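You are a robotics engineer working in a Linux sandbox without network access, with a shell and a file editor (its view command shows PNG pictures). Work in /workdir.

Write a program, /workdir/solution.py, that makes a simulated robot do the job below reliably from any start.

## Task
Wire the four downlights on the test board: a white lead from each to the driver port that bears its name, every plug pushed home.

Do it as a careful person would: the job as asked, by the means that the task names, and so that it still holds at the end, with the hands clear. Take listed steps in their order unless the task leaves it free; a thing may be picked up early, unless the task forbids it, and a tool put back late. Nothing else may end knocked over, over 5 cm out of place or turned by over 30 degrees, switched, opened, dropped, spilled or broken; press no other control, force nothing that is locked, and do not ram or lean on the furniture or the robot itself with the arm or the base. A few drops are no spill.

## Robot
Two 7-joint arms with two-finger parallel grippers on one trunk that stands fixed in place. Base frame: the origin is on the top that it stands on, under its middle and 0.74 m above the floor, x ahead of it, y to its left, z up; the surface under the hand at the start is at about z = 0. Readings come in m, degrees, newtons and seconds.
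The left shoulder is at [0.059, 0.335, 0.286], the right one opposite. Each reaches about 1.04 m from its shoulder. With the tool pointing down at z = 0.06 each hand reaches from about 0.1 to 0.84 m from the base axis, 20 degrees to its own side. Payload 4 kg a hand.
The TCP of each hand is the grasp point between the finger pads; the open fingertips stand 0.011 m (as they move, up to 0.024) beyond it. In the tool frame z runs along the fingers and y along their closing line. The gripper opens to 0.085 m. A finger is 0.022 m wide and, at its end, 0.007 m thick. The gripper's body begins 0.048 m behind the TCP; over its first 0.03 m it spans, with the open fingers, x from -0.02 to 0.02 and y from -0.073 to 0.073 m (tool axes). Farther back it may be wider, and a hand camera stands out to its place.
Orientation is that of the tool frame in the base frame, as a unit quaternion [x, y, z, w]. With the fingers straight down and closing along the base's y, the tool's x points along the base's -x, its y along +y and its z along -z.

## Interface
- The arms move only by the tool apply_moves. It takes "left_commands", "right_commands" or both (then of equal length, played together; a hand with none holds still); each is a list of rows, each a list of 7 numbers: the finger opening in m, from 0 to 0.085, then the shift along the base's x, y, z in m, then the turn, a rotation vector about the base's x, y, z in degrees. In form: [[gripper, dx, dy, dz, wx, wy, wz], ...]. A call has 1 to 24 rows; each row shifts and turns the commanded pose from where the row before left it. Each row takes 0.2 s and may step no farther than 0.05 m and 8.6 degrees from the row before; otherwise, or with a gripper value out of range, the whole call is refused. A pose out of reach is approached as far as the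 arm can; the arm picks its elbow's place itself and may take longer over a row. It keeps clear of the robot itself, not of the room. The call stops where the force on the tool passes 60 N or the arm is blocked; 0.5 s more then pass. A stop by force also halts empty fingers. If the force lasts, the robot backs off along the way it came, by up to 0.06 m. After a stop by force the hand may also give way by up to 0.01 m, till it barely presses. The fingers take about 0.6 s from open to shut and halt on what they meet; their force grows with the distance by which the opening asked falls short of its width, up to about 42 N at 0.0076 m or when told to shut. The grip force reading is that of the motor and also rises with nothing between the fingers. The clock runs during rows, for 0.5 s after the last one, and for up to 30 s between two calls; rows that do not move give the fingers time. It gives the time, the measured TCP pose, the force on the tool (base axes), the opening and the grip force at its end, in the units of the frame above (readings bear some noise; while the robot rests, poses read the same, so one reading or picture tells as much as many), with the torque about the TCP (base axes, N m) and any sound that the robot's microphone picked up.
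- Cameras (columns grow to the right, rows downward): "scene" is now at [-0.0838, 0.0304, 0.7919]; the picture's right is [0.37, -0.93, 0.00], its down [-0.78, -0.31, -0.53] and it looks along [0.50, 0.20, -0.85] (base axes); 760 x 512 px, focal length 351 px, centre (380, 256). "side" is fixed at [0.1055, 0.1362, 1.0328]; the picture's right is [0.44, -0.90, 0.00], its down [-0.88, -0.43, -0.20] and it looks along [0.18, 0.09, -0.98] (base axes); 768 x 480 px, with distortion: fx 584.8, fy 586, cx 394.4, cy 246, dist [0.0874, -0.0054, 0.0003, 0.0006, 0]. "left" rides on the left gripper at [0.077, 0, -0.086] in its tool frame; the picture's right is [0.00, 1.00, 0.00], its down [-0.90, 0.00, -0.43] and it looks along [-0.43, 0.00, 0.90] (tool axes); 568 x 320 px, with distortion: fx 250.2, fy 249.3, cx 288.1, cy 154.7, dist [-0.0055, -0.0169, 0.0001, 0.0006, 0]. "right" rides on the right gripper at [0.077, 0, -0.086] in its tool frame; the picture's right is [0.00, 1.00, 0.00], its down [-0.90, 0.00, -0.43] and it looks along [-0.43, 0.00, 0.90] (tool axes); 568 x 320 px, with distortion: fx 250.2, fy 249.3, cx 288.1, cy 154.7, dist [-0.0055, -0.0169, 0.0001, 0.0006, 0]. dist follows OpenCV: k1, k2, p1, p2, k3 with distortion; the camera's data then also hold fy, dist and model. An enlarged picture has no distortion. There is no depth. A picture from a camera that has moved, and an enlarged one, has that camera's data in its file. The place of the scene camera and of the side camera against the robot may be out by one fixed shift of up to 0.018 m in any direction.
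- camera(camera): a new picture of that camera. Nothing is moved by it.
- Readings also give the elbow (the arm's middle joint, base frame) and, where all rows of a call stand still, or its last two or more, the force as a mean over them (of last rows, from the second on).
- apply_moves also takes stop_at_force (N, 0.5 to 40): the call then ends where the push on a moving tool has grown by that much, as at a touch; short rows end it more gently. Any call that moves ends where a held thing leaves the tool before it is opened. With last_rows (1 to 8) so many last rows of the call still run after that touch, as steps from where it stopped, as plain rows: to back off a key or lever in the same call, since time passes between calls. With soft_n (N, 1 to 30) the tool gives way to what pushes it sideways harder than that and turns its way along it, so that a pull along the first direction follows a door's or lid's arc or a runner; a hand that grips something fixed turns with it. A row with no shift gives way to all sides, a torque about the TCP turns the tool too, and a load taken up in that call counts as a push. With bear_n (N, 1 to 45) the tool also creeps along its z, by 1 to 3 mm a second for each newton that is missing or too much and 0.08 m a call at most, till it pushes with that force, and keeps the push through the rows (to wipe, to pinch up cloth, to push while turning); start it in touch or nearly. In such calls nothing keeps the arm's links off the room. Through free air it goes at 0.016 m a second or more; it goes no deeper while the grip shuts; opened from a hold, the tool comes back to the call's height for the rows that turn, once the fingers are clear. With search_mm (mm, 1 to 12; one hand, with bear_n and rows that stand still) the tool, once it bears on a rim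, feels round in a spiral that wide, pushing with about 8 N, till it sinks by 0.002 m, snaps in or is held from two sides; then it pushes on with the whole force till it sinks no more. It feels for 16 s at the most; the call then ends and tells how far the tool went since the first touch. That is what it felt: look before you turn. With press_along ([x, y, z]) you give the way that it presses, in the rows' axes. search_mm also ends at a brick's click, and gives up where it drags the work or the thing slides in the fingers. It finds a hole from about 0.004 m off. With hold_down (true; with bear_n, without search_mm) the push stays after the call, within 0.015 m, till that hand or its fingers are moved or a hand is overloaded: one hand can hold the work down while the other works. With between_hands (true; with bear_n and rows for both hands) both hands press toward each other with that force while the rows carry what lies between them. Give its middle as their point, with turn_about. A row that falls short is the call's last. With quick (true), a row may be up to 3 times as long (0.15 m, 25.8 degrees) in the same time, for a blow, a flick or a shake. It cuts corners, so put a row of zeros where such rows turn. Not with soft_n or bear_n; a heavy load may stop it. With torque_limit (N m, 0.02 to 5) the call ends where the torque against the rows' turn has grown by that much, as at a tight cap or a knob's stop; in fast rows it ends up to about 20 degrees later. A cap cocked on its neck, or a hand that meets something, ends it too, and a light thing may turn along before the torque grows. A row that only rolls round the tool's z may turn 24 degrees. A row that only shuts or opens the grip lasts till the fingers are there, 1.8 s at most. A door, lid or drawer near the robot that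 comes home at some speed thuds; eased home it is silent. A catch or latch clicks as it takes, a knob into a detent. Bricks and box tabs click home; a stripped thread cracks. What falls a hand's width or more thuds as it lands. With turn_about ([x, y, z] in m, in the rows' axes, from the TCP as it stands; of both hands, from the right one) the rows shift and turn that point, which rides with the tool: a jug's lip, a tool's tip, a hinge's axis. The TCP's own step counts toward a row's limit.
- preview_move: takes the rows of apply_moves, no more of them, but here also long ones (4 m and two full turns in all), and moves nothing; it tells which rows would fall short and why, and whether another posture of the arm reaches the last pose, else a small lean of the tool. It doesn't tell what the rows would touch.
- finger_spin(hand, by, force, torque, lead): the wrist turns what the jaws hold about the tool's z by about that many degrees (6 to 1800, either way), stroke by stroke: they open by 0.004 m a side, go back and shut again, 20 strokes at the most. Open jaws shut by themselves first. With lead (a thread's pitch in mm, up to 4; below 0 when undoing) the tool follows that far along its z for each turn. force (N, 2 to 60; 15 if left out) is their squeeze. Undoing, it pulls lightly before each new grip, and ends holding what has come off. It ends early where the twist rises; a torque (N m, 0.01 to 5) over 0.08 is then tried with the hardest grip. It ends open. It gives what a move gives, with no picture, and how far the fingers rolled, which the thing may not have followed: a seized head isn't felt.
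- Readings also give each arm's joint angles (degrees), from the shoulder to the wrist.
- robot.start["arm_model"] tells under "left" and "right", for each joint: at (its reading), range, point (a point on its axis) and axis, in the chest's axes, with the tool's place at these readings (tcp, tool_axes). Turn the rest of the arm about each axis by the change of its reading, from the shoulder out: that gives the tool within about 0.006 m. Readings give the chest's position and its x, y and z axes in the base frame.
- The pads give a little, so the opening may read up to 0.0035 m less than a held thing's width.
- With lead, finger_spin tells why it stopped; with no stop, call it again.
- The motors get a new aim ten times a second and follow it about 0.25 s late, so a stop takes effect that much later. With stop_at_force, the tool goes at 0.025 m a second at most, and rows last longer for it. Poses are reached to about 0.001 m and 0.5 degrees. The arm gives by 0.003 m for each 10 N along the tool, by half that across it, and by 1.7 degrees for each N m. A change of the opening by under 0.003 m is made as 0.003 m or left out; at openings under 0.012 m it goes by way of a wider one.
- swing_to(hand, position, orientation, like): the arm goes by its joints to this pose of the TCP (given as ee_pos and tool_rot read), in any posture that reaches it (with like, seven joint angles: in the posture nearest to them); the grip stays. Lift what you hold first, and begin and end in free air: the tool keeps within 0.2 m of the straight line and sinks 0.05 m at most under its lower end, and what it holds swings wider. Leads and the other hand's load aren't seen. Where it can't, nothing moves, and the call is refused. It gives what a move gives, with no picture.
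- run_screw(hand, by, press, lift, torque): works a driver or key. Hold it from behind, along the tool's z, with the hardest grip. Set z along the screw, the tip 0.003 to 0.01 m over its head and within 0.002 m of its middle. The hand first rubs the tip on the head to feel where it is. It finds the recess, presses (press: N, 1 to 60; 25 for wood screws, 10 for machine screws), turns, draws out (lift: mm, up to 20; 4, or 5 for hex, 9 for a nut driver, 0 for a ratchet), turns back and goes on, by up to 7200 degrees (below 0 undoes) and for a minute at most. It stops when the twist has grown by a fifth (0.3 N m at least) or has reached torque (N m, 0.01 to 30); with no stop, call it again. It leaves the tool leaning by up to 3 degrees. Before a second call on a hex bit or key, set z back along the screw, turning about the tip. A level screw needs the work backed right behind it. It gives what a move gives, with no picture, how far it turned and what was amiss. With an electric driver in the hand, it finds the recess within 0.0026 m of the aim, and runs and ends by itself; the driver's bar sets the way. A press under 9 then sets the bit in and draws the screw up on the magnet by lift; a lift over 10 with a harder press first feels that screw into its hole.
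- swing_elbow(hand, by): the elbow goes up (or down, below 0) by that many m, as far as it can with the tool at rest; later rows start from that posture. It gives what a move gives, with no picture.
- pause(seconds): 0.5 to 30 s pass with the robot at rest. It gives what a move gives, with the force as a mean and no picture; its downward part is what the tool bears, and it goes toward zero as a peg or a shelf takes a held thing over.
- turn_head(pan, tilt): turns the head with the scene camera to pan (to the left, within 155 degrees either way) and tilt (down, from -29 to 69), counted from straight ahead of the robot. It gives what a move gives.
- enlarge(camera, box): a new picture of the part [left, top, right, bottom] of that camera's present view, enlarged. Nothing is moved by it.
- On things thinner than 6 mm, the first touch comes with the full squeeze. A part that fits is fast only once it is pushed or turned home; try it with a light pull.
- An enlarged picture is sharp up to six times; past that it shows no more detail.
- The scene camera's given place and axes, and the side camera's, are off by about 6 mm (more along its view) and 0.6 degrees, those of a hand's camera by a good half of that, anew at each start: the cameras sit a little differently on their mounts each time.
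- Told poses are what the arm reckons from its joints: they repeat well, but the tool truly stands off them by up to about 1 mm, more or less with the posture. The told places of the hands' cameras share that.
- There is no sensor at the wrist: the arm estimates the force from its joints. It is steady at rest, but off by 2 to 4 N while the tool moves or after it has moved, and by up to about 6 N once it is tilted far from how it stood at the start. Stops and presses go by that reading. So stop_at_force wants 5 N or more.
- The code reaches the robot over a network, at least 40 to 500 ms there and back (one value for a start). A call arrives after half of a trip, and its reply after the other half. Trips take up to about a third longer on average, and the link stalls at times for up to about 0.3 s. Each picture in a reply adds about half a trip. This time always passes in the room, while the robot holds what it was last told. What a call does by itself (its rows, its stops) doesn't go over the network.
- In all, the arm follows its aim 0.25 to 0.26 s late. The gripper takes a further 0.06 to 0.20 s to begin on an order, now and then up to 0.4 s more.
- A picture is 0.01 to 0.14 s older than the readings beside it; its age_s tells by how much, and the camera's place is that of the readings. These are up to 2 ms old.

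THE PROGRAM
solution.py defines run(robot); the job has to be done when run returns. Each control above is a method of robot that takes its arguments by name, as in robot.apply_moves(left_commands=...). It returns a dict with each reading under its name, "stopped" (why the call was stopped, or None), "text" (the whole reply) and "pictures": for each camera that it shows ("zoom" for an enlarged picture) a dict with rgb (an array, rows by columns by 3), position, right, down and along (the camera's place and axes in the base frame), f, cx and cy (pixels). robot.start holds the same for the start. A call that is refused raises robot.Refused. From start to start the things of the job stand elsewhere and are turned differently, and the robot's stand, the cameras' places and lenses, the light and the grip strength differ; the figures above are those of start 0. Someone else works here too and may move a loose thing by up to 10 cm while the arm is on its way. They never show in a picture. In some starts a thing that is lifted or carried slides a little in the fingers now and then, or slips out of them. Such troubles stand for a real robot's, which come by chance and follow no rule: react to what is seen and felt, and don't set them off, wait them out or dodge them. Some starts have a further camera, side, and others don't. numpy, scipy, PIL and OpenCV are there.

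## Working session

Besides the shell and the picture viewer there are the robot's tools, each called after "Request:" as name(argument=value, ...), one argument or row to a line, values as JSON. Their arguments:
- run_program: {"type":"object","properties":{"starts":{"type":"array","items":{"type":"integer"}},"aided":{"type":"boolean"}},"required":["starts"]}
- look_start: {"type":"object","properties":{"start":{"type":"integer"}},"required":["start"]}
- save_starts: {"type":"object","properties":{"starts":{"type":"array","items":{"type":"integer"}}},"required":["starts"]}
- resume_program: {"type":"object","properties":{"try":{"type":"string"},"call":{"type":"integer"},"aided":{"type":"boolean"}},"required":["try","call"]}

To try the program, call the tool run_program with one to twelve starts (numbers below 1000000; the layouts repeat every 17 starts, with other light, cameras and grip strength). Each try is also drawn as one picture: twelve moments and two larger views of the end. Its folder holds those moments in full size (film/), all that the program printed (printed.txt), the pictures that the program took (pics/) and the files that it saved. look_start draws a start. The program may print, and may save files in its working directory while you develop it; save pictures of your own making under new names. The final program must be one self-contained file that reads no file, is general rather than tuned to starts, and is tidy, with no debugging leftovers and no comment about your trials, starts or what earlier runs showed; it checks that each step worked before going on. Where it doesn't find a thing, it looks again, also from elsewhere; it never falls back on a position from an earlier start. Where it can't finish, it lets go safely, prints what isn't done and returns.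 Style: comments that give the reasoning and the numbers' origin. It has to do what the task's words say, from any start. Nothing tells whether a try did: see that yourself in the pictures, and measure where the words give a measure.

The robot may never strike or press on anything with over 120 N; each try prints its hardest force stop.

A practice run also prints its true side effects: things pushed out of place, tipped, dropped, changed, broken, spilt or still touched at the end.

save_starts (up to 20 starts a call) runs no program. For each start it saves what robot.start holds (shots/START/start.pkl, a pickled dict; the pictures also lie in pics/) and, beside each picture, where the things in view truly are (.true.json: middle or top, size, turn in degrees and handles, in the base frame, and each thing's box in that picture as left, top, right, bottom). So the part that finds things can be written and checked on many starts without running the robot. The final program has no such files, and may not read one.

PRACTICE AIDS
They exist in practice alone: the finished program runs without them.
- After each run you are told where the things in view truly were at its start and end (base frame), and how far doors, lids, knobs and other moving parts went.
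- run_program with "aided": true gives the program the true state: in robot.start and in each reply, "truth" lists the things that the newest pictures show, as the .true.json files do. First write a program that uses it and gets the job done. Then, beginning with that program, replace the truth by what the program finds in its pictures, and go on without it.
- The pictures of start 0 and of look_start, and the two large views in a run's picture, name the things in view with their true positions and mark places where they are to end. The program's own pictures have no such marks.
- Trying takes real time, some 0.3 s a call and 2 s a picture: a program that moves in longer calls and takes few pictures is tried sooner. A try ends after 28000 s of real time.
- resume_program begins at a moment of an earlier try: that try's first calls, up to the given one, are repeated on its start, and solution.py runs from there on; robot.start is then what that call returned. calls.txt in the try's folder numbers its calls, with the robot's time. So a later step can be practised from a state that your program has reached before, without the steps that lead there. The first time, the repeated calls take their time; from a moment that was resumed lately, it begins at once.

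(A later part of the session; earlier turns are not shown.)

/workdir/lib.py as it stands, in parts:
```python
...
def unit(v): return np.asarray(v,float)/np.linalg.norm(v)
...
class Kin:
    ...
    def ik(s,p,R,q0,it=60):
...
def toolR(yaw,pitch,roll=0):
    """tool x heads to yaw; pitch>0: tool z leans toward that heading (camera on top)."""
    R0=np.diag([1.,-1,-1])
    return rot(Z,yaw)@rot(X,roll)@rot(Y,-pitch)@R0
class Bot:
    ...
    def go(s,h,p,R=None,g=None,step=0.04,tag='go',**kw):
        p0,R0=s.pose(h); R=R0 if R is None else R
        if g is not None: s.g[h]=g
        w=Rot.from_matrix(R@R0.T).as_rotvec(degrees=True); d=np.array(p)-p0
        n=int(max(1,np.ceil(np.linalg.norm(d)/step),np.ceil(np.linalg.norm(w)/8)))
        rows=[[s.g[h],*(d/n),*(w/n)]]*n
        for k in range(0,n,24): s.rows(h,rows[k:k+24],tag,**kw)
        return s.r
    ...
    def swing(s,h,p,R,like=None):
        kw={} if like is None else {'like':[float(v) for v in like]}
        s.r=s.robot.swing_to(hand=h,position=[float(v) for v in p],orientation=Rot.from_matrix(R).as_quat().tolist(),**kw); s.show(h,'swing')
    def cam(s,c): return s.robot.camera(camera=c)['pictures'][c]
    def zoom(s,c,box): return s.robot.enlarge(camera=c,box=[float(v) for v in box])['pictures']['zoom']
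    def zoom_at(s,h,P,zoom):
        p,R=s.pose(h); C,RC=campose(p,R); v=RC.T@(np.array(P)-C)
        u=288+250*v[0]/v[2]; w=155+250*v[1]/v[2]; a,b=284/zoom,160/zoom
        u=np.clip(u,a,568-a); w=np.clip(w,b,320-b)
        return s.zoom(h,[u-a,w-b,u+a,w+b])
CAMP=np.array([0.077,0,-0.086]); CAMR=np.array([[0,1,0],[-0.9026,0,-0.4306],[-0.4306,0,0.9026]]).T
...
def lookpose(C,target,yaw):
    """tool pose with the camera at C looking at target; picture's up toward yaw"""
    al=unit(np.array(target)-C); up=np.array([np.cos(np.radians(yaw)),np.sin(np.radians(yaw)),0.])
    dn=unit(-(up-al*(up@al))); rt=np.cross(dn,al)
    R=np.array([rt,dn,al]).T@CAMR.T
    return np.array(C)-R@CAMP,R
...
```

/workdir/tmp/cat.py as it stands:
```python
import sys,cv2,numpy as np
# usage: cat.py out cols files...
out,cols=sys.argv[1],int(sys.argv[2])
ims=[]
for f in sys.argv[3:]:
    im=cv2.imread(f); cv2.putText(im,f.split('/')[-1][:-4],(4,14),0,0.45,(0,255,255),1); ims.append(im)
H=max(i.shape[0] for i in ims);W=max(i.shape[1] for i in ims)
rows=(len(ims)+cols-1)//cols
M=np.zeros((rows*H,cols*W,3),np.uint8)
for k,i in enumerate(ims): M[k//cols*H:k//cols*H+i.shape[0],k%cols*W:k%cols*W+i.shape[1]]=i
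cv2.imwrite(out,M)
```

Request:
run_program(
  starts=[0],
  aided=true,
)

```text
start 0: the program ran to its end; ended at 43 s after 43 calls; force stops 0; side effects: none; picture: runs/004_start0/film.png
truly, at the start (base frame, m): light lead middle [0.401, 0.381, 0.003]; lead plug middle [0.439, 0.128, 0.007], turned 50.0 degrees; lead plug middle [0.362, 0.634, 0.007], turned 85.0 degrees; light lead middle [0.335, 0.174, 0.004]; lead plug middle [0.384, -0.076, 0.007], turned 23.0 degrees; lead plug middle [0.283, 0.424, 0.007], turned 103.0 degrees; light lead middle [0.296, 0.299, 0.004]; lead plug middle [0.285, 0.047, 0.007], turned 86.0 degrees; lead plug middle [0.334, 0.549, 0.007], turned 95.0 degrees; light lead middle [0.3, 0.292, 0.003]; lead plug middle [0.327, 0.044, 0.007], turned 73.0 degrees; lead plug middle [0.299, 0.545, 0.007], turned 110.0 degrees
truly, at the end (base frame, m): light lead middle [0.254, 0.363, 0.055]; lead plug middle [0.213, 0.191, 0.058], turned 179.0 degrees; lead plug middle [0.37, 0.571, 0.007], turned -26.0 degrees; light lead middle [0.335, 0.174, 0.004]; lead plug middle [0.384, -0.076, 0.007], turned 51.0 degrees; lead plug middle [0.283, 0.424, 0.007], turned 103.0 degrees; light lead middle [0.296, 0.299, 0.004]; lead plug middle [0.285, 0.047, 0.007], turned 143.0 degrees; lead plug middle [0.334, 0.549, 0.007], turned -132.0 degrees; light lead middle [0.3, 0.292, 0.003]; lead plug middle [0.327, 0.044, 0.007], turned 69.0 degrees; lead plug middle [0.299, 0.545, 0.007], turned 110.0 degrees; drain trap middle [0.305, -0.405, 0.029], turned 0.0 degrees
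38955885 123.08240397] 0
swing 17.7 left [0.4367, 0.1449, 0.1251] F [-0.9, 0.2, -2.3] T [-0.46, -0.04, -0.08] open 0.0852 0.1 q [-38.0, 44.0, -48.0, 124.0, -39.0, 22.0, 120.0] None []
go 19.2 left [0.4356, 0.1443, 0.0549] F [-2.3, -2.7, 0.8] T [0.25, -0.11, 0.07] open 0.0355 0.1 q [-38.0, 58.0, -48.0, 125.0, -36.0, 10.0, 126.0] None []
go 21.6 left [0.4375, 0.1449, 0.025] F [-0.5, -1.2, -1.4] T [-0.28, 0.04, -0.04] open 0.0355 0.1 q [-38.0, 64.0, -48.0, 124.0, -34.0, 6.0, 128.0] None []
grip 23.0 left [0.4368, 0.1447, 0.025] F [-0.6, -1.8, -0.5] T [-0.2, 0.0, -0.13] open 0.0133 42.1 q [-38.0, 64.0, -48.0, 124.0, -34.0, 6.0, 128.0] None []
go 25.5 left [0.4368, 0.1452, 0.1451] F [-1.4, -0.1, -0.3] T [-0.34, -0.04, -0.04] open 0.0133 42.0 q [-38.0, 40.0, -47.0, 123.0, -40.0, 25.0, 119.0] None []
go 29.2 left [0.2294, 0.1901, 0.1352] F [0.3, 0.1, -0.1] T [-0.04, 0.07, 0.1] open 0.0128 41.7 q [28.0, 37.0, 11.0, 113.0, -18.0, 76.0, -5.0] None []
go 31.9 left [0.2297, 0.1901, 0.0884] F [0.9, 0.3, -1.2] T [0.0, 0.23, 0.11] open 0.0128 41.7 q [27.0, 43.0, 10.0, 114.0, -20.0, 70.0, -2.0] None []
search 37.1 left [0.2325, 0.1906, 0.0735] F [1.3, -0.8, 0.8] T [0.08, 0.16, 0.02] open 0.0128 42.0 q [25.0, 48.0, 9.0, 110.0, -19.0, 73.0, -0.0] stopped in row 5 (left hand): it sank and bears again, or is held from two sides; the commanded pose is now the measured one ['the left tool went since the first touch: [0.0026, 0.0005, -0.01]', 'heard: snap', 'stopped in row 5 (left hand): it sank and bears again, or is held from two sides; the commanded pose is now the measured one']
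grip 39.5 left [0.2325, 0.1906, 0.0735] F [1.4, -1.0, 0.5] T [0.07, 0.16, 0.02] open 0.0348 0.1 q [25.0, 48.0, 9.0, 110.0, -19.0, 73.0, -0.0] None []
go 40.5 left [0.2712, 0.1901, 0.1058] F [3.1, -0.2, -1.9] T [0.1, 0.51, 0.16] open 0.0348 0.1 q [24.0, 47.0, 10.0, 102.0, -17.0, 82.0, -2.0] None []
go 41.9 left [0.3126, 0.1912, 0.2242] F [0.7, 0.9, -1.5] T [-0.11, 0.33, 0.04] open 0.0348 0.0 q [23.0, 38.0, 11.0, 90.0, -15.0, 102.0, -7.0] None []
[([0.213, 0.191, 0.058], 1), ([0.37, 0.571, 0.007], 90), ([0.384, -0.076, 0.007], 90), ([0.283, 0.424, 0.007], 87), ([0.285, 0.047, 0.007], 90), ([0.334, 0.549, 0.007], 90), ([0.327, 0.044, 0.007], 90), ([0.299, 0.545, 0.007], 90)]
[([0.213, 0.191, 0.058], 1), ([0.37, 0.571, 0.007], 90), ([0.384, -0.076, 0.007], 90), ([0.283, 0.424, 0.007], 87), ([0.285, 0.047, 0.007], 90), ([0.334, 0.549, 0.007], 90), ([0.327, 0.044, 0.007], 90), ([0.299, 0.545, 0.007], 90)]
```

```bash
cd /workdir; P=runs/004_start0/pics; ls $P/*.png | xargs -n1 basename | tr '\n' ' '; python3 tmp/cat.py tmp/a.png 4 $(ls $P/*.png | tail -n +5 | grep -v side )
```

```text
000_left.png 000_right.png 000_scene.png 000_side.png 005_left.png 006_zoom.png 007_right.png 008_zoom.png 009_side.png 013_left.png 014_zoom.png 015_right.png 016_zoom.png 017_side.png 021_left.png 022_zoom.png 023_right.png 024_zoom.png 025_side.png 027_left.png 028_zoom.png 029_right.png 030_zoom.png 031_side.png 034_left.png 035_zoom.png 036_right.png 037_zoom.png 038_side.png 042_left.png 043_zoom.png 045_right.png 046_zoom.png 047_side.png 048_side.png 
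```

View /workdir/tmp/a.png

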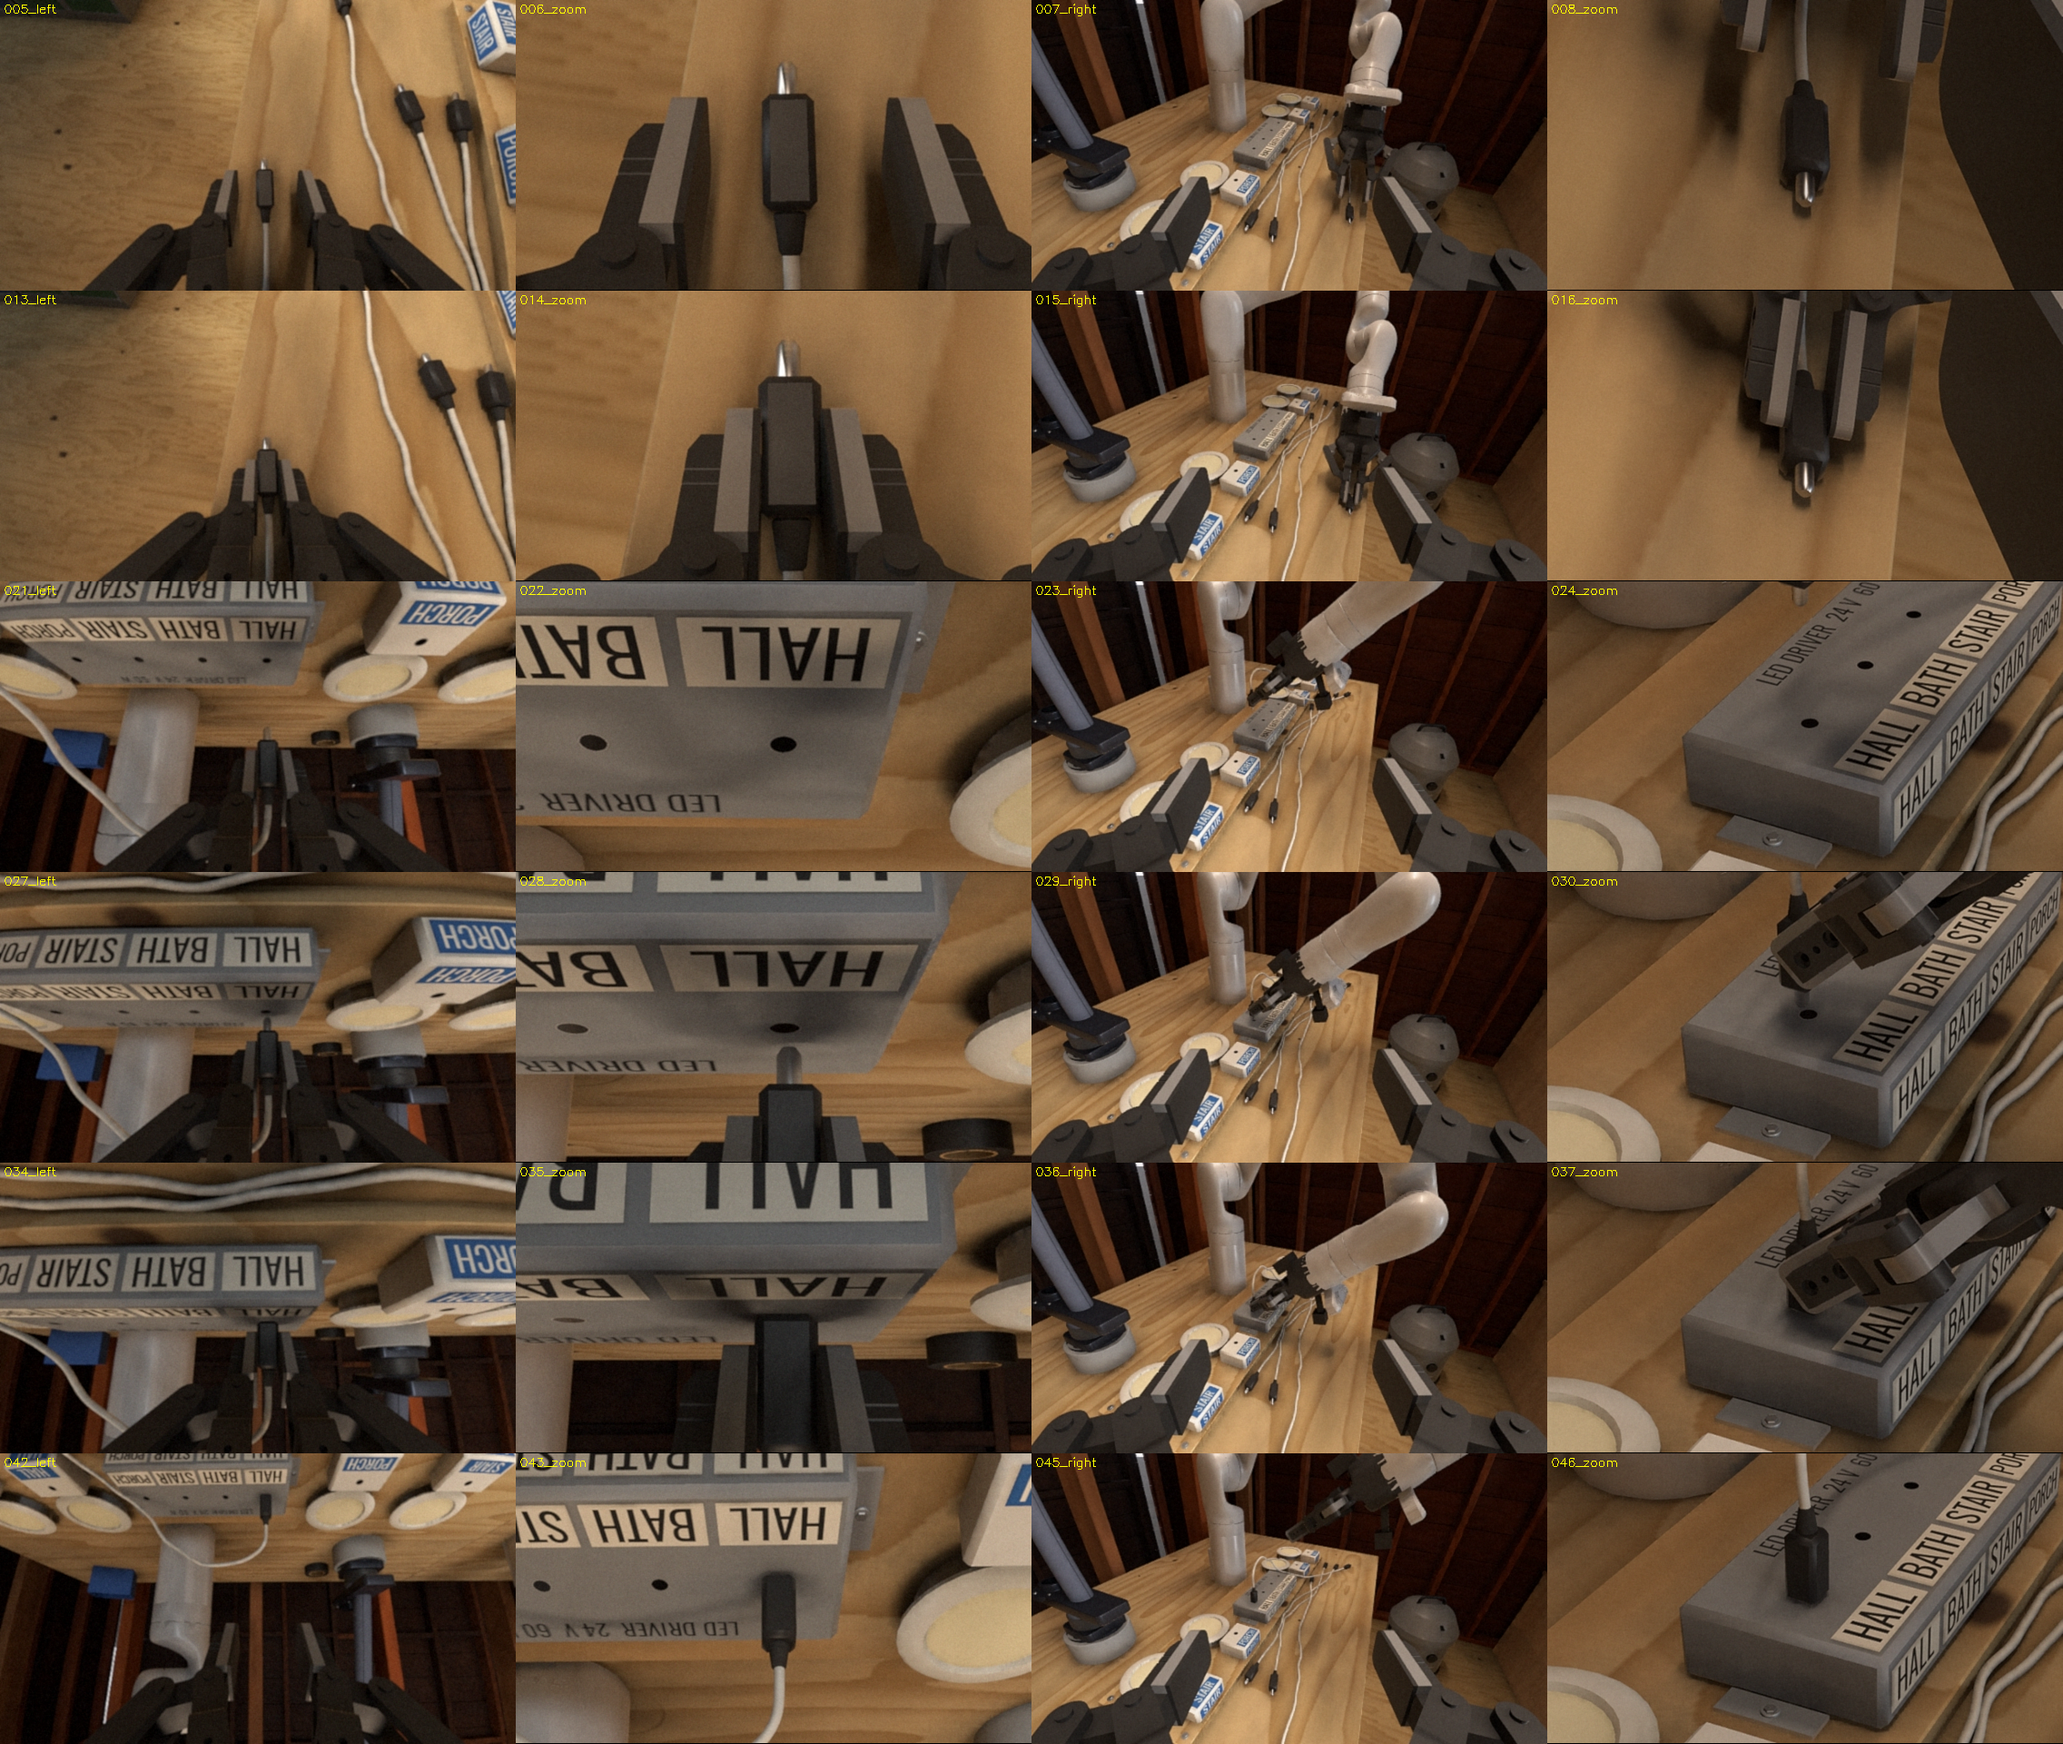

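```bash
cd /workdir; cat > solution.py <<'E'
import sys; sys.path.insert(0,'/workdir')
from lib import *
def run(robot):
    b=Bot(robot); K=b.K['left']; b.show=lambda *a:None
    p,R=lookpose(np.array([0.38,-0.28,0.40]),[0.36,0.02,0.0],130)
    b.go('right',p,R)
    b.cam('right'); b.zoom_at('right',[0.36,0.02,0],2)
    def put(p,R,swing=False):
        if swing:
            q,e=K.ik(p,R,[0,20,0,120,0,40,0]); b.swing('left',p,R,q)
        else: b.go('left',p,R)
    for k,y in enumerate((0.60,0.38,0.16,-0.06)):
        put(np.array([0.385,y,0.25]),toolR(0,0),k==0)
        b.cam('left')
        b.zoom('left',[144,30,432,192])
        b.zoom('left',[144,130,432,292])
    # calibration views
    for yaw,pitch,d,y in ((0,-20,0.2,0.03),(-50,-10,0.22,0.26),(0,-30,0.16,0.26),(50,-10,0.22,0.26),(0,-20,0.2,0.49)):
        R=toolR(yaw,pitch); C=np.array([0.225,y,0.044])-d*unit(R@CAMR@[0,-0.2,1])
        put(C-R@CAMP,R)
        b.zoom('left',[124,10,452,195])
E
```

```text
(no output)
```

Request:
run_program(
  starts=[0,1,2,3,4,5,6,7,8,9,11,12],
)

```text
start 0: the program ran to its end; ended at 36 s after 29 calls; force stops 0; side effects: none; picture: runs/005_start0/film.png
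truly, at the start (base frame, m): light lead middle [0.401, 0.381, 0.003]; lead plug middle [0.439, 0.128, 0.007], turned 50.0 degrees; lead plug middle [0.362, 0.634, 0.007], turned 85.0 degrees; light lead middle [0.335, 0.174, 0.004]; lead plug middle [0.384, -0.076, 0.007], turned 23.0 degrees; lead plug middle [0.283, 0.424, 0.007], turned 103.0 degrees; light lead middle [0.296, 0.299, 0.004]; lead plug middle [0.285, 0.047, 0.007], turned 86.0 degrees; lead plug middle [0.334, 0.549, 0.007], turned 95.0 degrees; light lead middle [0.3, 0.292, 0.003]; lead plug middle [0.327, 0.044, 0.007], turned 73.0 degrees; lead plug middle [0.299, 0.545, 0.007], turned 110.0 degrees
truly, at the end (base frame, m): light lead middle [0.401, 0.381, 0.003]; lead plug middle [0.439, 0.128, 0.007], turned 50.0 degrees; lead plug middle [0.362, 0.634, 0.007], turned 85.0 degrees; light lead middle [0.335, 0.174, 0.004]; lead plug middle [0.384, -0.076, 0.007], turned 23.0 degrees; lead plug middle [0.283, 0.424, 0.007], turned 103.0 degrees; light lead middle [0.296, 0.299, 0.004]; lead plug middle [0.285, 0.047, 0.007], turned 86.0 degrees; lead plug middle [0.334, 0.549, 0.007], turned 95.0 degrees; light lead middle [0.3, 0.292, 0.003]; lead plug middle [0.327, 0.044, 0.007], turned 73.0 degrees; lead plug middle [0.299, 0.545, 0.007], turned 110.0 degrees; drain trap middle [0.305, -0.405, 0.029], turned 0.0 degrees; single outlet box middle [-0.13, 0.59, 0.035], turned 160.0 degrees

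start 1: the program ran to its end; ended at 31 s after 29 calls; force stops 0; side effects: none; picture: runs/005_start1/film.png
truly, at the start (base frame, m): light lead middle [0.407, 0.373, 0.003]; lead plug middle [0.406, 0.135, 0.007], turned 131.0 degrees; lead plug middle [0.371, 0.617, 0.007], turned 149.0 degrees; light lead middle [0.392, 0.262, 0.003]; lead plug middle [0.379, 0.008, 0.007], turned 47.0 degrees; lead plug middle [0.403, 0.515, 0.007], turned 88.0 degrees; light lead middle [0.335, 0.308, 0.003]; lead plug middle [0.346, 0.052, 0.007], turned 23.0 degrees; lead plug middle [0.324, 0.563, 0.007], turned 161.0 degrees; light lead middle [0.302, 0.224, 0.003]; lead plug middle [0.292, -0.032, 0.007], turned 59.0 degrees; lead plug middle [0.312, 0.48, 0.007], turned 133.0 degrees
truly, at the end (base frame, m): light lead middle [0.407, 0.373, 0.003]; lead plug middle [0.406, 0.135, 0.007], turned 131.0 degrees; lead plug middle [0.371, 0.617, 0.007], turned 149.0 degrees; light lead middle [0.392, 0.262, 0.003]; lead plug middle [0.379, 0.008, 0.007], turned 47.0 degrees; lead plug middle [0.403, 0.515, 0.007], turned 88.0 degrees; light lead middle [0.335, 0.308, 0.003]; lead plug middle [0.346, 0.052, 0.007], turned 23.0 degrees; lead plug middle [0.324, 0.563, 0.007], turned 161.0 degrees; light lead middle [0.302, 0.224, 0.003]; lead plug middle [0.292, -0.032, 0.007], turned 59.0 degrees; lead plug middle [0.312, 0.48, 0.007], turned 133.0 degrees; drain trap middle [0.305, -0.405, 0.029], turned 0.0 degrees; single outlet box middle [-0.13, 0.59, 0.035], turned 160.0 degrees

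start 2: the program ran to its end; ended at 35 s after 29 calls; force stops 0; side effects: none; picture: runs/005_start2/film.png
truly, at the start (base frame, m): light lead middle [0.434, 0.26, 0.003]; lead plug middle [0.435, 0.004, 0.007], turned 41.0 degrees; lead plug middle [0.432, 0.515, 0.007], turned 77.0 degrees; light lead middle [0.317, 0.136, 0.003]; lead plug middle [0.317, -0.119, 0.007], turned 174.0 degrees; lead plug middle [0.311, 0.392, 0.008], turned 2.0 degrees; light lead middle [0.331, 0.325, 0.003]; lead plug middle [0.314, 0.069, 0.008], turned -5.0 degrees; lead plug middle [0.339, 0.58, 0.007], turned -173.0 degrees; light lead middle [0.299, 0.239, 0.003]; lead plug middle [0.295, -0.017, 0.007], turned -85.0 degrees; lead plug middle [0.304, 0.495, 0.007], turned -90.0 degrees
truly, at the end (base frame, m): light lead middle [0.434, 0.26, 0.003]; lead plug middle [0.435, 0.004, 0.007], turned 41.0 degrees; lead plug middle [0.432, 0.515, 0.007], turned 77.0 degrees; light lead middle [0.317, 0.136, 0.003]; lead plug middle [0.317, -0.119, 0.007], turned 174.0 degrees; lead plug middle [0.311, 0.392, 0.008], turned 2.0 degrees; light lead middle [0.331, 0.325, 0.003]; lead plug middle [0.314, 0.069, 0.008], turned -5.0 degrees; lead plug middle [0.339, 0.58, 0.007], turned -173.0 degrees; light lead middle [0.299, 0.239, 0.003]; lead plug middle [0.295, -0.017, 0.007], turned -85.0 degrees; lead plug middle [0.304, 0.495, 0.007], turned -90.0 degrees; drain trap middle [0.305, -0.405, 0.029], turned 0.0 degrees; single outlet box middle [-0.13, 0.59, 0.035], turned 160.0 degrees

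start 3: the program ran to its end; ended at 36 s after 29 calls; force stops 0; side effects: none; picture: runs/005_start3/film.png
truly, at the start (base frame, m): light lead middle [0.423, 0.413, 0.003]; lead plug middle [0.421, 0.157, 0.007], turned 41.0 degrees; lead plug middle [0.425, 0.668, 0.007], turned 76.0 degrees; light lead middle [0.346, 0.21, 0.003]; lead plug middle [0.322, -0.04, 0.007], turned 37.0 degrees; lead plug middle [0.393, 0.456, 0.007], turned -39.0 degrees; light lead middle [0.361, 0.319, 0.003]; lead plug middle [0.369, 0.064, 0.007], turned -174.0 degrees; lead plug middle [0.35, 0.574, 0.007], turned 137.0 degrees; light lead middle [0.299, 0.318, 0.003]; lead plug middle [0.3, 0.063, 0.007], turned 68.0 degrees; lead plug middle [0.299, 0.574, 0.007], turned 143.0 degrees
truly, at the end (base frame, m): light lead middle [0.423, 0.413, 0.003]; lead plug middle [0.421, 0.157, 0.007], turned 41.0 degrees; lead plug middle [0.425, 0.668, 0.007], turned 76.0 degrees; light lead middle [0.346, 0.21, 0.003]; lead plug middle [0.322, -0.04, 0.007], turned 37.0 degrees; lead plug middle [0.393, 0.456, 0.007], turned -39.0 degrees; light lead middle [0.361, 0.319, 0.003]; lead plug middle [0.369, 0.064, 0.007], turned -174.0 degrees; lead plug middle [0.35, 0.574, 0.007], turned 137.0 degrees; light lead middle [0.299, 0.318, 0.003]; lead plug middle [0.3, 0.063, 0.007], turned 68.0 degrees; lead plug middle [0.299, 0.574, 0.007], turned 143.0 degrees; drain trap middle [0.305, -0.355, 0.029], turned 0.0 degrees; single outlet box middle [-0.13, 0.64, 0.035], turned 160.0 degrees

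start 4: the program ran to its end; ended at 34 s after 29 calls; force stops 0; side effects: none; picture: runs/005_start4/film.png
truly, at the start (base frame, m): light lead middle [0.418, 0.263, 0.003]; lead plug middle [0.41, 0.008, 0.007], turned 87.0 degrees; lead plug middle [0.424, 0.519, 0.007], turned -59.0 degrees; light lead middle [0.401, 0.172, 0.003]; lead plug middle [0.42, -0.082, 0.007], turned -59.0 degrees; lead plug middle [0.368, 0.425, 0.007], turned 98.0 degrees; light lead middle [0.363, 0.257, 0.003]; lead plug middle [0.342, 0.002, 0.007], turned -54.0 degrees; lead plug middle [0.383, 0.511, 0.007], turned 153.0 degrees; light lead middle [0.306, 0.156, 0.003]; lead plug middle [0.293, -0.099, 0.007], turned 58.0 degrees; lead plug middle [0.319, 0.412, 0.007], turned 132.0 degrees
truly, at the end (base frame, m): light lead middle [0.418, 0.263, 0.003]; lead plug middle [0.41, 0.008, 0.007], turned 87.0 degrees; lead plug middle [0.424, 0.519, 0.007], turned -59.0 degrees; light lead middle [0.401, 0.172, 0.003]; lead plug middle [0.42, -0.082, 0.007], turned -59.0 degrees; lead plug middle [0.368, 0.425, 0.007], turned 98.0 degrees; light lead middle [0.363, 0.257, 0.003]; lead plug middle [0.342, 0.002, 0.007], turned -54.0 degrees; lead plug middle [0.383, 0.511, 0.007], turned 153.0 degrees; light lead middle [0.306, 0.156, 0.003]; lead plug middle [0.293, -0.099, 0.007], turned 58.0 degrees; lead plug middle [0.319, 0.412, 0.007], turned 132.0 degrees; drain trap middle [0.305, -0.405, 0.029], turned 0.0 degrees; single outlet box middle [-0.13, 0.59, 0.035], turned 160.0 degrees

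start 5: the program ran to its end; ended at 33 s after 29 calls; force stops 0; side effects: none; picture: runs/005_start5/film.png
truly, at the start (base frame, m): light lead middle [0.417, 0.301, 0.003]; lead plug middle [0.409, 0.045, 0.007], turned 39.0 degrees; lead plug middle [0.425, 0.557, 0.007], turned 75.0 degrees; light lead middle [0.34, 0.166, 0.003]; lead plug middle [0.368, -0.087, 0.007], turned -47.0 degrees; lead plug middle [0.302, 0.419, 0.007], turned 113.0 degrees; light lead middle [0.362, 0.256, 0.003]; lead plug middle [0.346, 0.0, 0.007], turned 85.0 degrees; lead plug middle [0.364, 0.512, 0.007], turned -171.0 degrees; light lead middle [0.321, 0.347, 0.003]; lead plug middle [0.303, 0.091, 0.007], turned -81.0 degrees; lead plug middle [0.338, 0.602, 0.007], turned -102.0 degrees
truly, at the end (base frame, m): light lead middle [0.417, 0.301, 0.003]; lead plug middle [0.409, 0.045, 0.007], turned 39.0 degrees; lead plug middle [0.425, 0.557, 0.007], turned 75.0 degrees; light lead middle [0.34, 0.166, 0.003]; lead plug middle [0.368, -0.087, 0.007], turned -47.0 degrees; lead plug middle [0.302, 0.419, 0.007], turned 113.0 degrees; light lead middle [0.362, 0.256, 0.003]; lead plug middle [0.346, 0.0, 0.007], turned 85.0 degrees; lead plug middle [0.364, 0.512, 0.007], turned -171.0 degrees; light lead middle [0.321, 0.347, 0.003]; lead plug middle [0.303, 0.091, 0.007], turned -81.0 degrees; lead plug middle [0.338, 0.602, 0.007], turned -102.0 degrees; drain trap middle [0.305, -0.405, 0.029], turned 0.0 degrees; single outlet box middle [-0.13, 0.59, 0.035], turned 160.0 degrees

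start 6: the program ran to its end; ended at 34 s after 29 calls; force stops 0; side effects: none; picture: runs/005_start6/film.png
truly, at the start (base frame, m): light lead middle [0.411, 0.34, 0.003]; lead plug middle [0.423, 0.085, 0.007], turned 29.0 degrees; lead plug middle [0.399, 0.596, 0.007], turned 32.0 degrees; light lead middle [0.397, 0.155, 0.003]; lead plug middle [0.414, -0.1, 0.007], turned -16.0 degrees; lead plug middle [0.364, 0.408, 0.007], turned 105.0 degrees; light lead middle [0.372, 0.266, 0.003]; lead plug middle [0.352, 0.011, 0.007], turned -28.0 degrees; lead plug middle [0.39, 0.52, 0.007], turned -110.0 degrees; light lead middle [0.322, 0.232, 0.003]; lead plug middle [0.318, -0.024, 0.007], turned 60.0 degrees; lead plug middle [0.325, 0.487, 0.007], turned 135.0 degrees
truly, at the end (base frame, m): light lead middle [0.411, 0.34, 0.003]; lead plug middle [0.423, 0.085, 0.007], turned 29.0 degrees; lead plug middle [0.399, 0.596, 0.007], turned 32.0 degrees; light lead middle [0.397, 0.155, 0.003]; lead plug middle [0.414, -0.1, 0.007], turned -16.0 degrees; lead plug middle [0.364, 0.408, 0.007], turned 105.0 degrees; light lead middle [0.372, 0.266, 0.003]; lead plug middle [0.352, 0.011, 0.007], turned -28.0 degrees; lead plug middle [0.39, 0.52, 0.007], turned -110.0 degrees; light lead middle [0.322, 0.232, 0.003]; lead plug middle [0.318, -0.024, 0.007], turned 60.0 degrees; lead plug middle [0.325, 0.487, 0.007], turned 135.0 degrees; drain trap middle [0.305, -0.405, 0.029], turned 0.0 degrees; single outlet box middle [-0.13, 0.59, 0.035], turned 160.0 degrees

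start 7: the program ran to its end; ended at 32 s after 29 calls; force stops 0; side effects: none; picture: runs/005_start7/film.png
truly, at the start (base frame, m): light lead middle [0.425, 0.212, 0.003]; lead plug middle [0.433, -0.044, 0.007], turned 43.0 degrees; lead plug middle [0.417, 0.468, 0.007], turned 78.0 degrees; light lead middle [0.378, 0.151, 0.003]; lead plug middle [0.379, -0.105, 0.007], turned 22.0 degrees; lead plug middle [0.378, 0.407, 0.007], turned 150.0 degrees; light lead middle [0.305, 0.353, 0.003]; lead plug middle [0.328, 0.099, 0.007], turned 61.0 degrees; lead plug middle [0.279, 0.607, 0.007], turned 150.0 degrees; light lead middle [0.302, 0.293, 0.003]; lead plug middle [0.315, 0.038, 0.007], turned 24.0 degrees; lead plug middle [0.3, 0.548, 0.007], turned -122.0 degrees
truly, at the end (base frame, m): light lead middle [0.425, 0.212, 0.003]; lead plug middle [0.433, -0.044, 0.007], turned 43.0 degrees; lead plug middle [0.417, 0.468, 0.007], turned 78.0 degrees; light lead middle [0.378, 0.151, 0.003]; lead plug middle [0.379, -0.105, 0.007], turned 22.0 degrees; lead plug middle [0.378, 0.407, 0.007], turned 150.0 degrees; light lead middle [0.305, 0.353, 0.003]; lead plug middle [0.328, 0.099, 0.007], turned 61.0 degrees; lead plug middle [0.279, 0.607, 0.007], turned 150.0 degrees; light lead middle [0.302, 0.293, 0.003]; lead plug middle [0.315, 0.038, 0.007], turned 24.0 degrees; lead plug middle [0.3, 0.548, 0.007], turned -122.0 degrees; drain trap middle [0.305, -0.405, 0.029], turned 0.0 degrees; single outlet box middle [-0.13, 0.59, 0.035], turned 160.0 degrees

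start 8: the program ran to its end; ended at 36 s after 29 calls; force stops 0; side effects: none; picture: runs/005_start8/film.png
truly, at the start (base frame, m): light lead middle [0.439, 0.326, 0.003]; lead plug middle [0.442, 0.07, 0.007], turned 42.0 degrees; lead plug middle [0.435, 0.582, 0.007], turned 77.0 degrees; light lead middle [0.362, 0.133, 0.003]; lead plug middle [0.338, -0.121, 0.007], turned -16.0 degrees; lead plug middle [0.385, 0.388, 0.007], turned 144.0 degrees; light lead middle [0.35, 0.277, 0.004]; lead plug middle [0.403, 0.03, 0.007], turned 162.0 degrees; lead plug middle [0.348, 0.529, 0.007], turned 4.0 degrees; light lead middle [0.331, 0.21, 0.003]; lead plug middle [0.368, -0.043, 0.007], turned 99.0 degrees; lead plug middle [0.297, 0.463, 0.007], turned 164.0 degrees
truly, at the end (base frame, m): light lead middle [0.439, 0.326, 0.003]; lead plug middle [0.442, 0.07, 0.007], turned 42.0 degrees; lead plug middle [0.435, 0.582, 0.007], turned 77.0 degrees; light lead middle [0.362, 0.133, 0.003]; lead plug middle [0.338, -0.121, 0.007], turned -16.0 degrees; lead plug middle [0.385, 0.388, 0.007], turned 144.0 degrees; light lead middle [0.35, 0.277, 0.004]; lead plug middle [0.403, 0.03, 0.007], turned 162.0 degrees; lead plug middle [0.348, 0.529, 0.007], turned 4.0 degrees; light lead middle [0.331, 0.21, 0.003]; lead plug middle [0.368, -0.043, 0.007], turned 99.0 degrees; lead plug middle [0.297, 0.463, 0.007], turned 164.0 degrees; drain trap middle [0.305, -0.405, 0.029], turned 0.0 degrees; single outlet box middle [-0.13, 0.59, 0.035], turned 160.0 degrees

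start 9: the program ran to its end; ended at 31 s after 29 calls; force stops 0; side effects: none; picture: runs/005_start9/film.png
truly, at the start (base frame, m): light lead middle [0.308, 0.15, 0.003]; lead plug middle [0.324, -0.104, 0.007], turned 104.0 degrees; lead plug middle [0.32, 0.402, 0.007], turned 136.0 degrees; light lead middle [0.392, 0.164, 0.003]; lead plug middle [0.408, -0.091, 0.007], turned 25.0 degrees; lead plug middle [0.376, 0.419, 0.007], turned 153.0 degrees; light lead middle [0.285, 0.368, 0.003]; lead plug middle [0.282, 0.113, 0.007], turned 24.0 degrees; lead plug middle [0.291, 0.624, 0.007], turned 128.0 degrees; light lead middle [0.327, 0.301, 0.003]; lead plug middle [0.288, 0.049, 0.007], turned 76.0 degrees; lead plug middle [0.346, 0.556, 0.007], turned -171.0 degrees
truly, at the end (base frame, m): light lead middle [0.308, 0.15, 0.003]; lead plug middle [0.324, -0.104, 0.007], turned 104.0 degrees; lead plug middle [0.32, 0.402, 0.007], turned 136.0 degrees; light lead middle [0.392, 0.164, 0.003]; lead plug middle [0.408, -0.091, 0.007], turned 25.0 degrees; lead plug middle [0.376, 0.419, 0.007], turned 153.0 degrees; light lead middle [0.285, 0.368, 0.003]; lead plug middle [0.282, 0.113, 0.007], turned 24.0 degrees; lead plug middle [0.291, 0.624, 0.007], turned 128.0 degrees; light lead middle [0.327, 0.301, 0.003]; lead plug middle [0.288, 0.049, 0.007], turned 76.0 degrees; lead plug middle [0.346, 0.556, 0.007], turned -171.0 degrees; drain trap middle [0.305, -0.405, 0.029], turned 0.0 degrees; single outlet box middle [-0.13, 0.59, 0.035], turned 160.0 degrees

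start 11: the program ran to its end; ended at 31 s after 29 calls; force stops 0; side effects: none; picture: runs/005_start11/film.png
truly, at the start (base frame, m): light lead middle [0.423, 0.29, 0.003]; lead plug middle [0.416, 0.035, 0.007], turned 40.0 degrees; lead plug middle [0.429, 0.546, 0.007], turned 75.0 degrees; light lead middle [0.3, 0.161, 0.004]; lead plug middle [0.32, -0.093, 0.007], turned 22.0 degrees; lead plug middle [0.283, 0.414, 0.007], turned 97.0 degrees; light lead middle [0.296, 0.332, 0.003]; lead plug middle [0.277, 0.078, 0.007], turned 87.0 degrees; lead plug middle [0.317, 0.586, 0.007], turned -6.0 degrees; light lead middle [0.298, 0.234, 0.004]; lead plug middle [0.29, -0.02, 0.007], turned 167.0 degrees; lead plug middle [0.324, 0.488, 0.009], turned -5.0 degrees
truly, at the end (base frame, m): light lead middle [0.423, 0.29, 0.003]; lead plug middle [0.416, 0.035, 0.007], turned 40.0 degrees; lead plug middle [0.429, 0.546, 0.007], turned 75.0 degrees; light lead middle [0.3, 0.161, 0.004]; lead plug middle [0.32, -0.093, 0.007], turned 22.0 degrees; lead plug middle [0.283, 0.414, 0.007], turned 97.0 degrees; light lead middle [0.296, 0.332, 0.003]; lead plug middle [0.277, 0.078, 0.007], turned 87.0 degrees; lead plug middle [0.317, 0.586, 0.007], turned -6.0 degrees; light lead middle [0.298, 0.234, 0.004]; lead plug middle [0.29, -0.02, 0.007], turned 167.0 degrees; lead plug middle [0.324, 0.488, 0.009], turned -5.0 degrees; drain trap middle [0.305, -0.405, 0.029], turned 0.0 degrees; single outlet box middle [-0.13, 0.59, 0.035], turned 160.0 degrees

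start 12: the program ran to its end; ended at 36 s after 29 calls; force stops 0; side effects: none; picture: runs/005_start12/film.png
truly, at the start (base frame, m): light lead middle [0.408, 0.406, 0.003]; lead plug middle [0.416, 0.15, 0.007], turned 43.0 degrees; lead plug middle [0.399, 0.662, 0.007], turned 78.0 degrees; light lead middle [0.345, 0.171, 0.003]; lead plug middle [0.319, -0.084, 0.007], turned 45.0 degrees; lead plug middle [0.374, 0.425, 0.007], turned 107.0 degrees; light lead middle [0.307, 0.404, 0.013]; lead plug middle [0.227, 0.173, 0.051], turned -126.0 degrees; lead plug middle [0.314, 0.655, 0.007], turned -34.0 degrees; light lead middle [0.324, 0.211, 0.003]; lead plug middle [0.373, -0.038, 0.007], turned 128.0 degrees; lead plug middle [0.293, 0.464, 0.007], turned 102.0 degrees
truly, at the end (base frame, m): light lead middle [0.408, 0.406, 0.003]; lead plug middle [0.416, 0.15, 0.007], turned 43.0 degrees; lead plug middle [0.399, 0.662, 0.007], turned 78.0 degrees; light lead middle [0.345, 0.171, 0.003]; lead plug middle [0.319, -0.084, 0.007], turned 45.0 degrees; lead plug middle [0.374, 0.425, 0.007], turned 107.0 degrees; light lead middle [0.307, 0.404, 0.013]; lead plug middle [0.227, 0.173, 0.051], turned -126.0 degrees; lead plug middle [0.314, 0.655, 0.007], turned -34.0 degrees; light lead middle [0.324, 0.211, 0.003]; lead plug middle [0.373, -0.038, 0.007], turned 128.0 degrees; lead plug middle [0.293, 0.464, 0.007], turned 102.0 degrees; drain trap middle [0.305, -0.405, 0.029], turned 0.0 degrees; single outlet box middle [-0.13, 0.59, 0.035], turned 160.0 degrees
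```

```bash
cd /workdir; P=runs/005_start12/pics; python3 tmp/cat.py tmp/a.png 3 $(ls $P/*.png | tail -n +7 ) $(ls $P/*.png | tail -n +6 | head -1)
```

```text
(no output)
```

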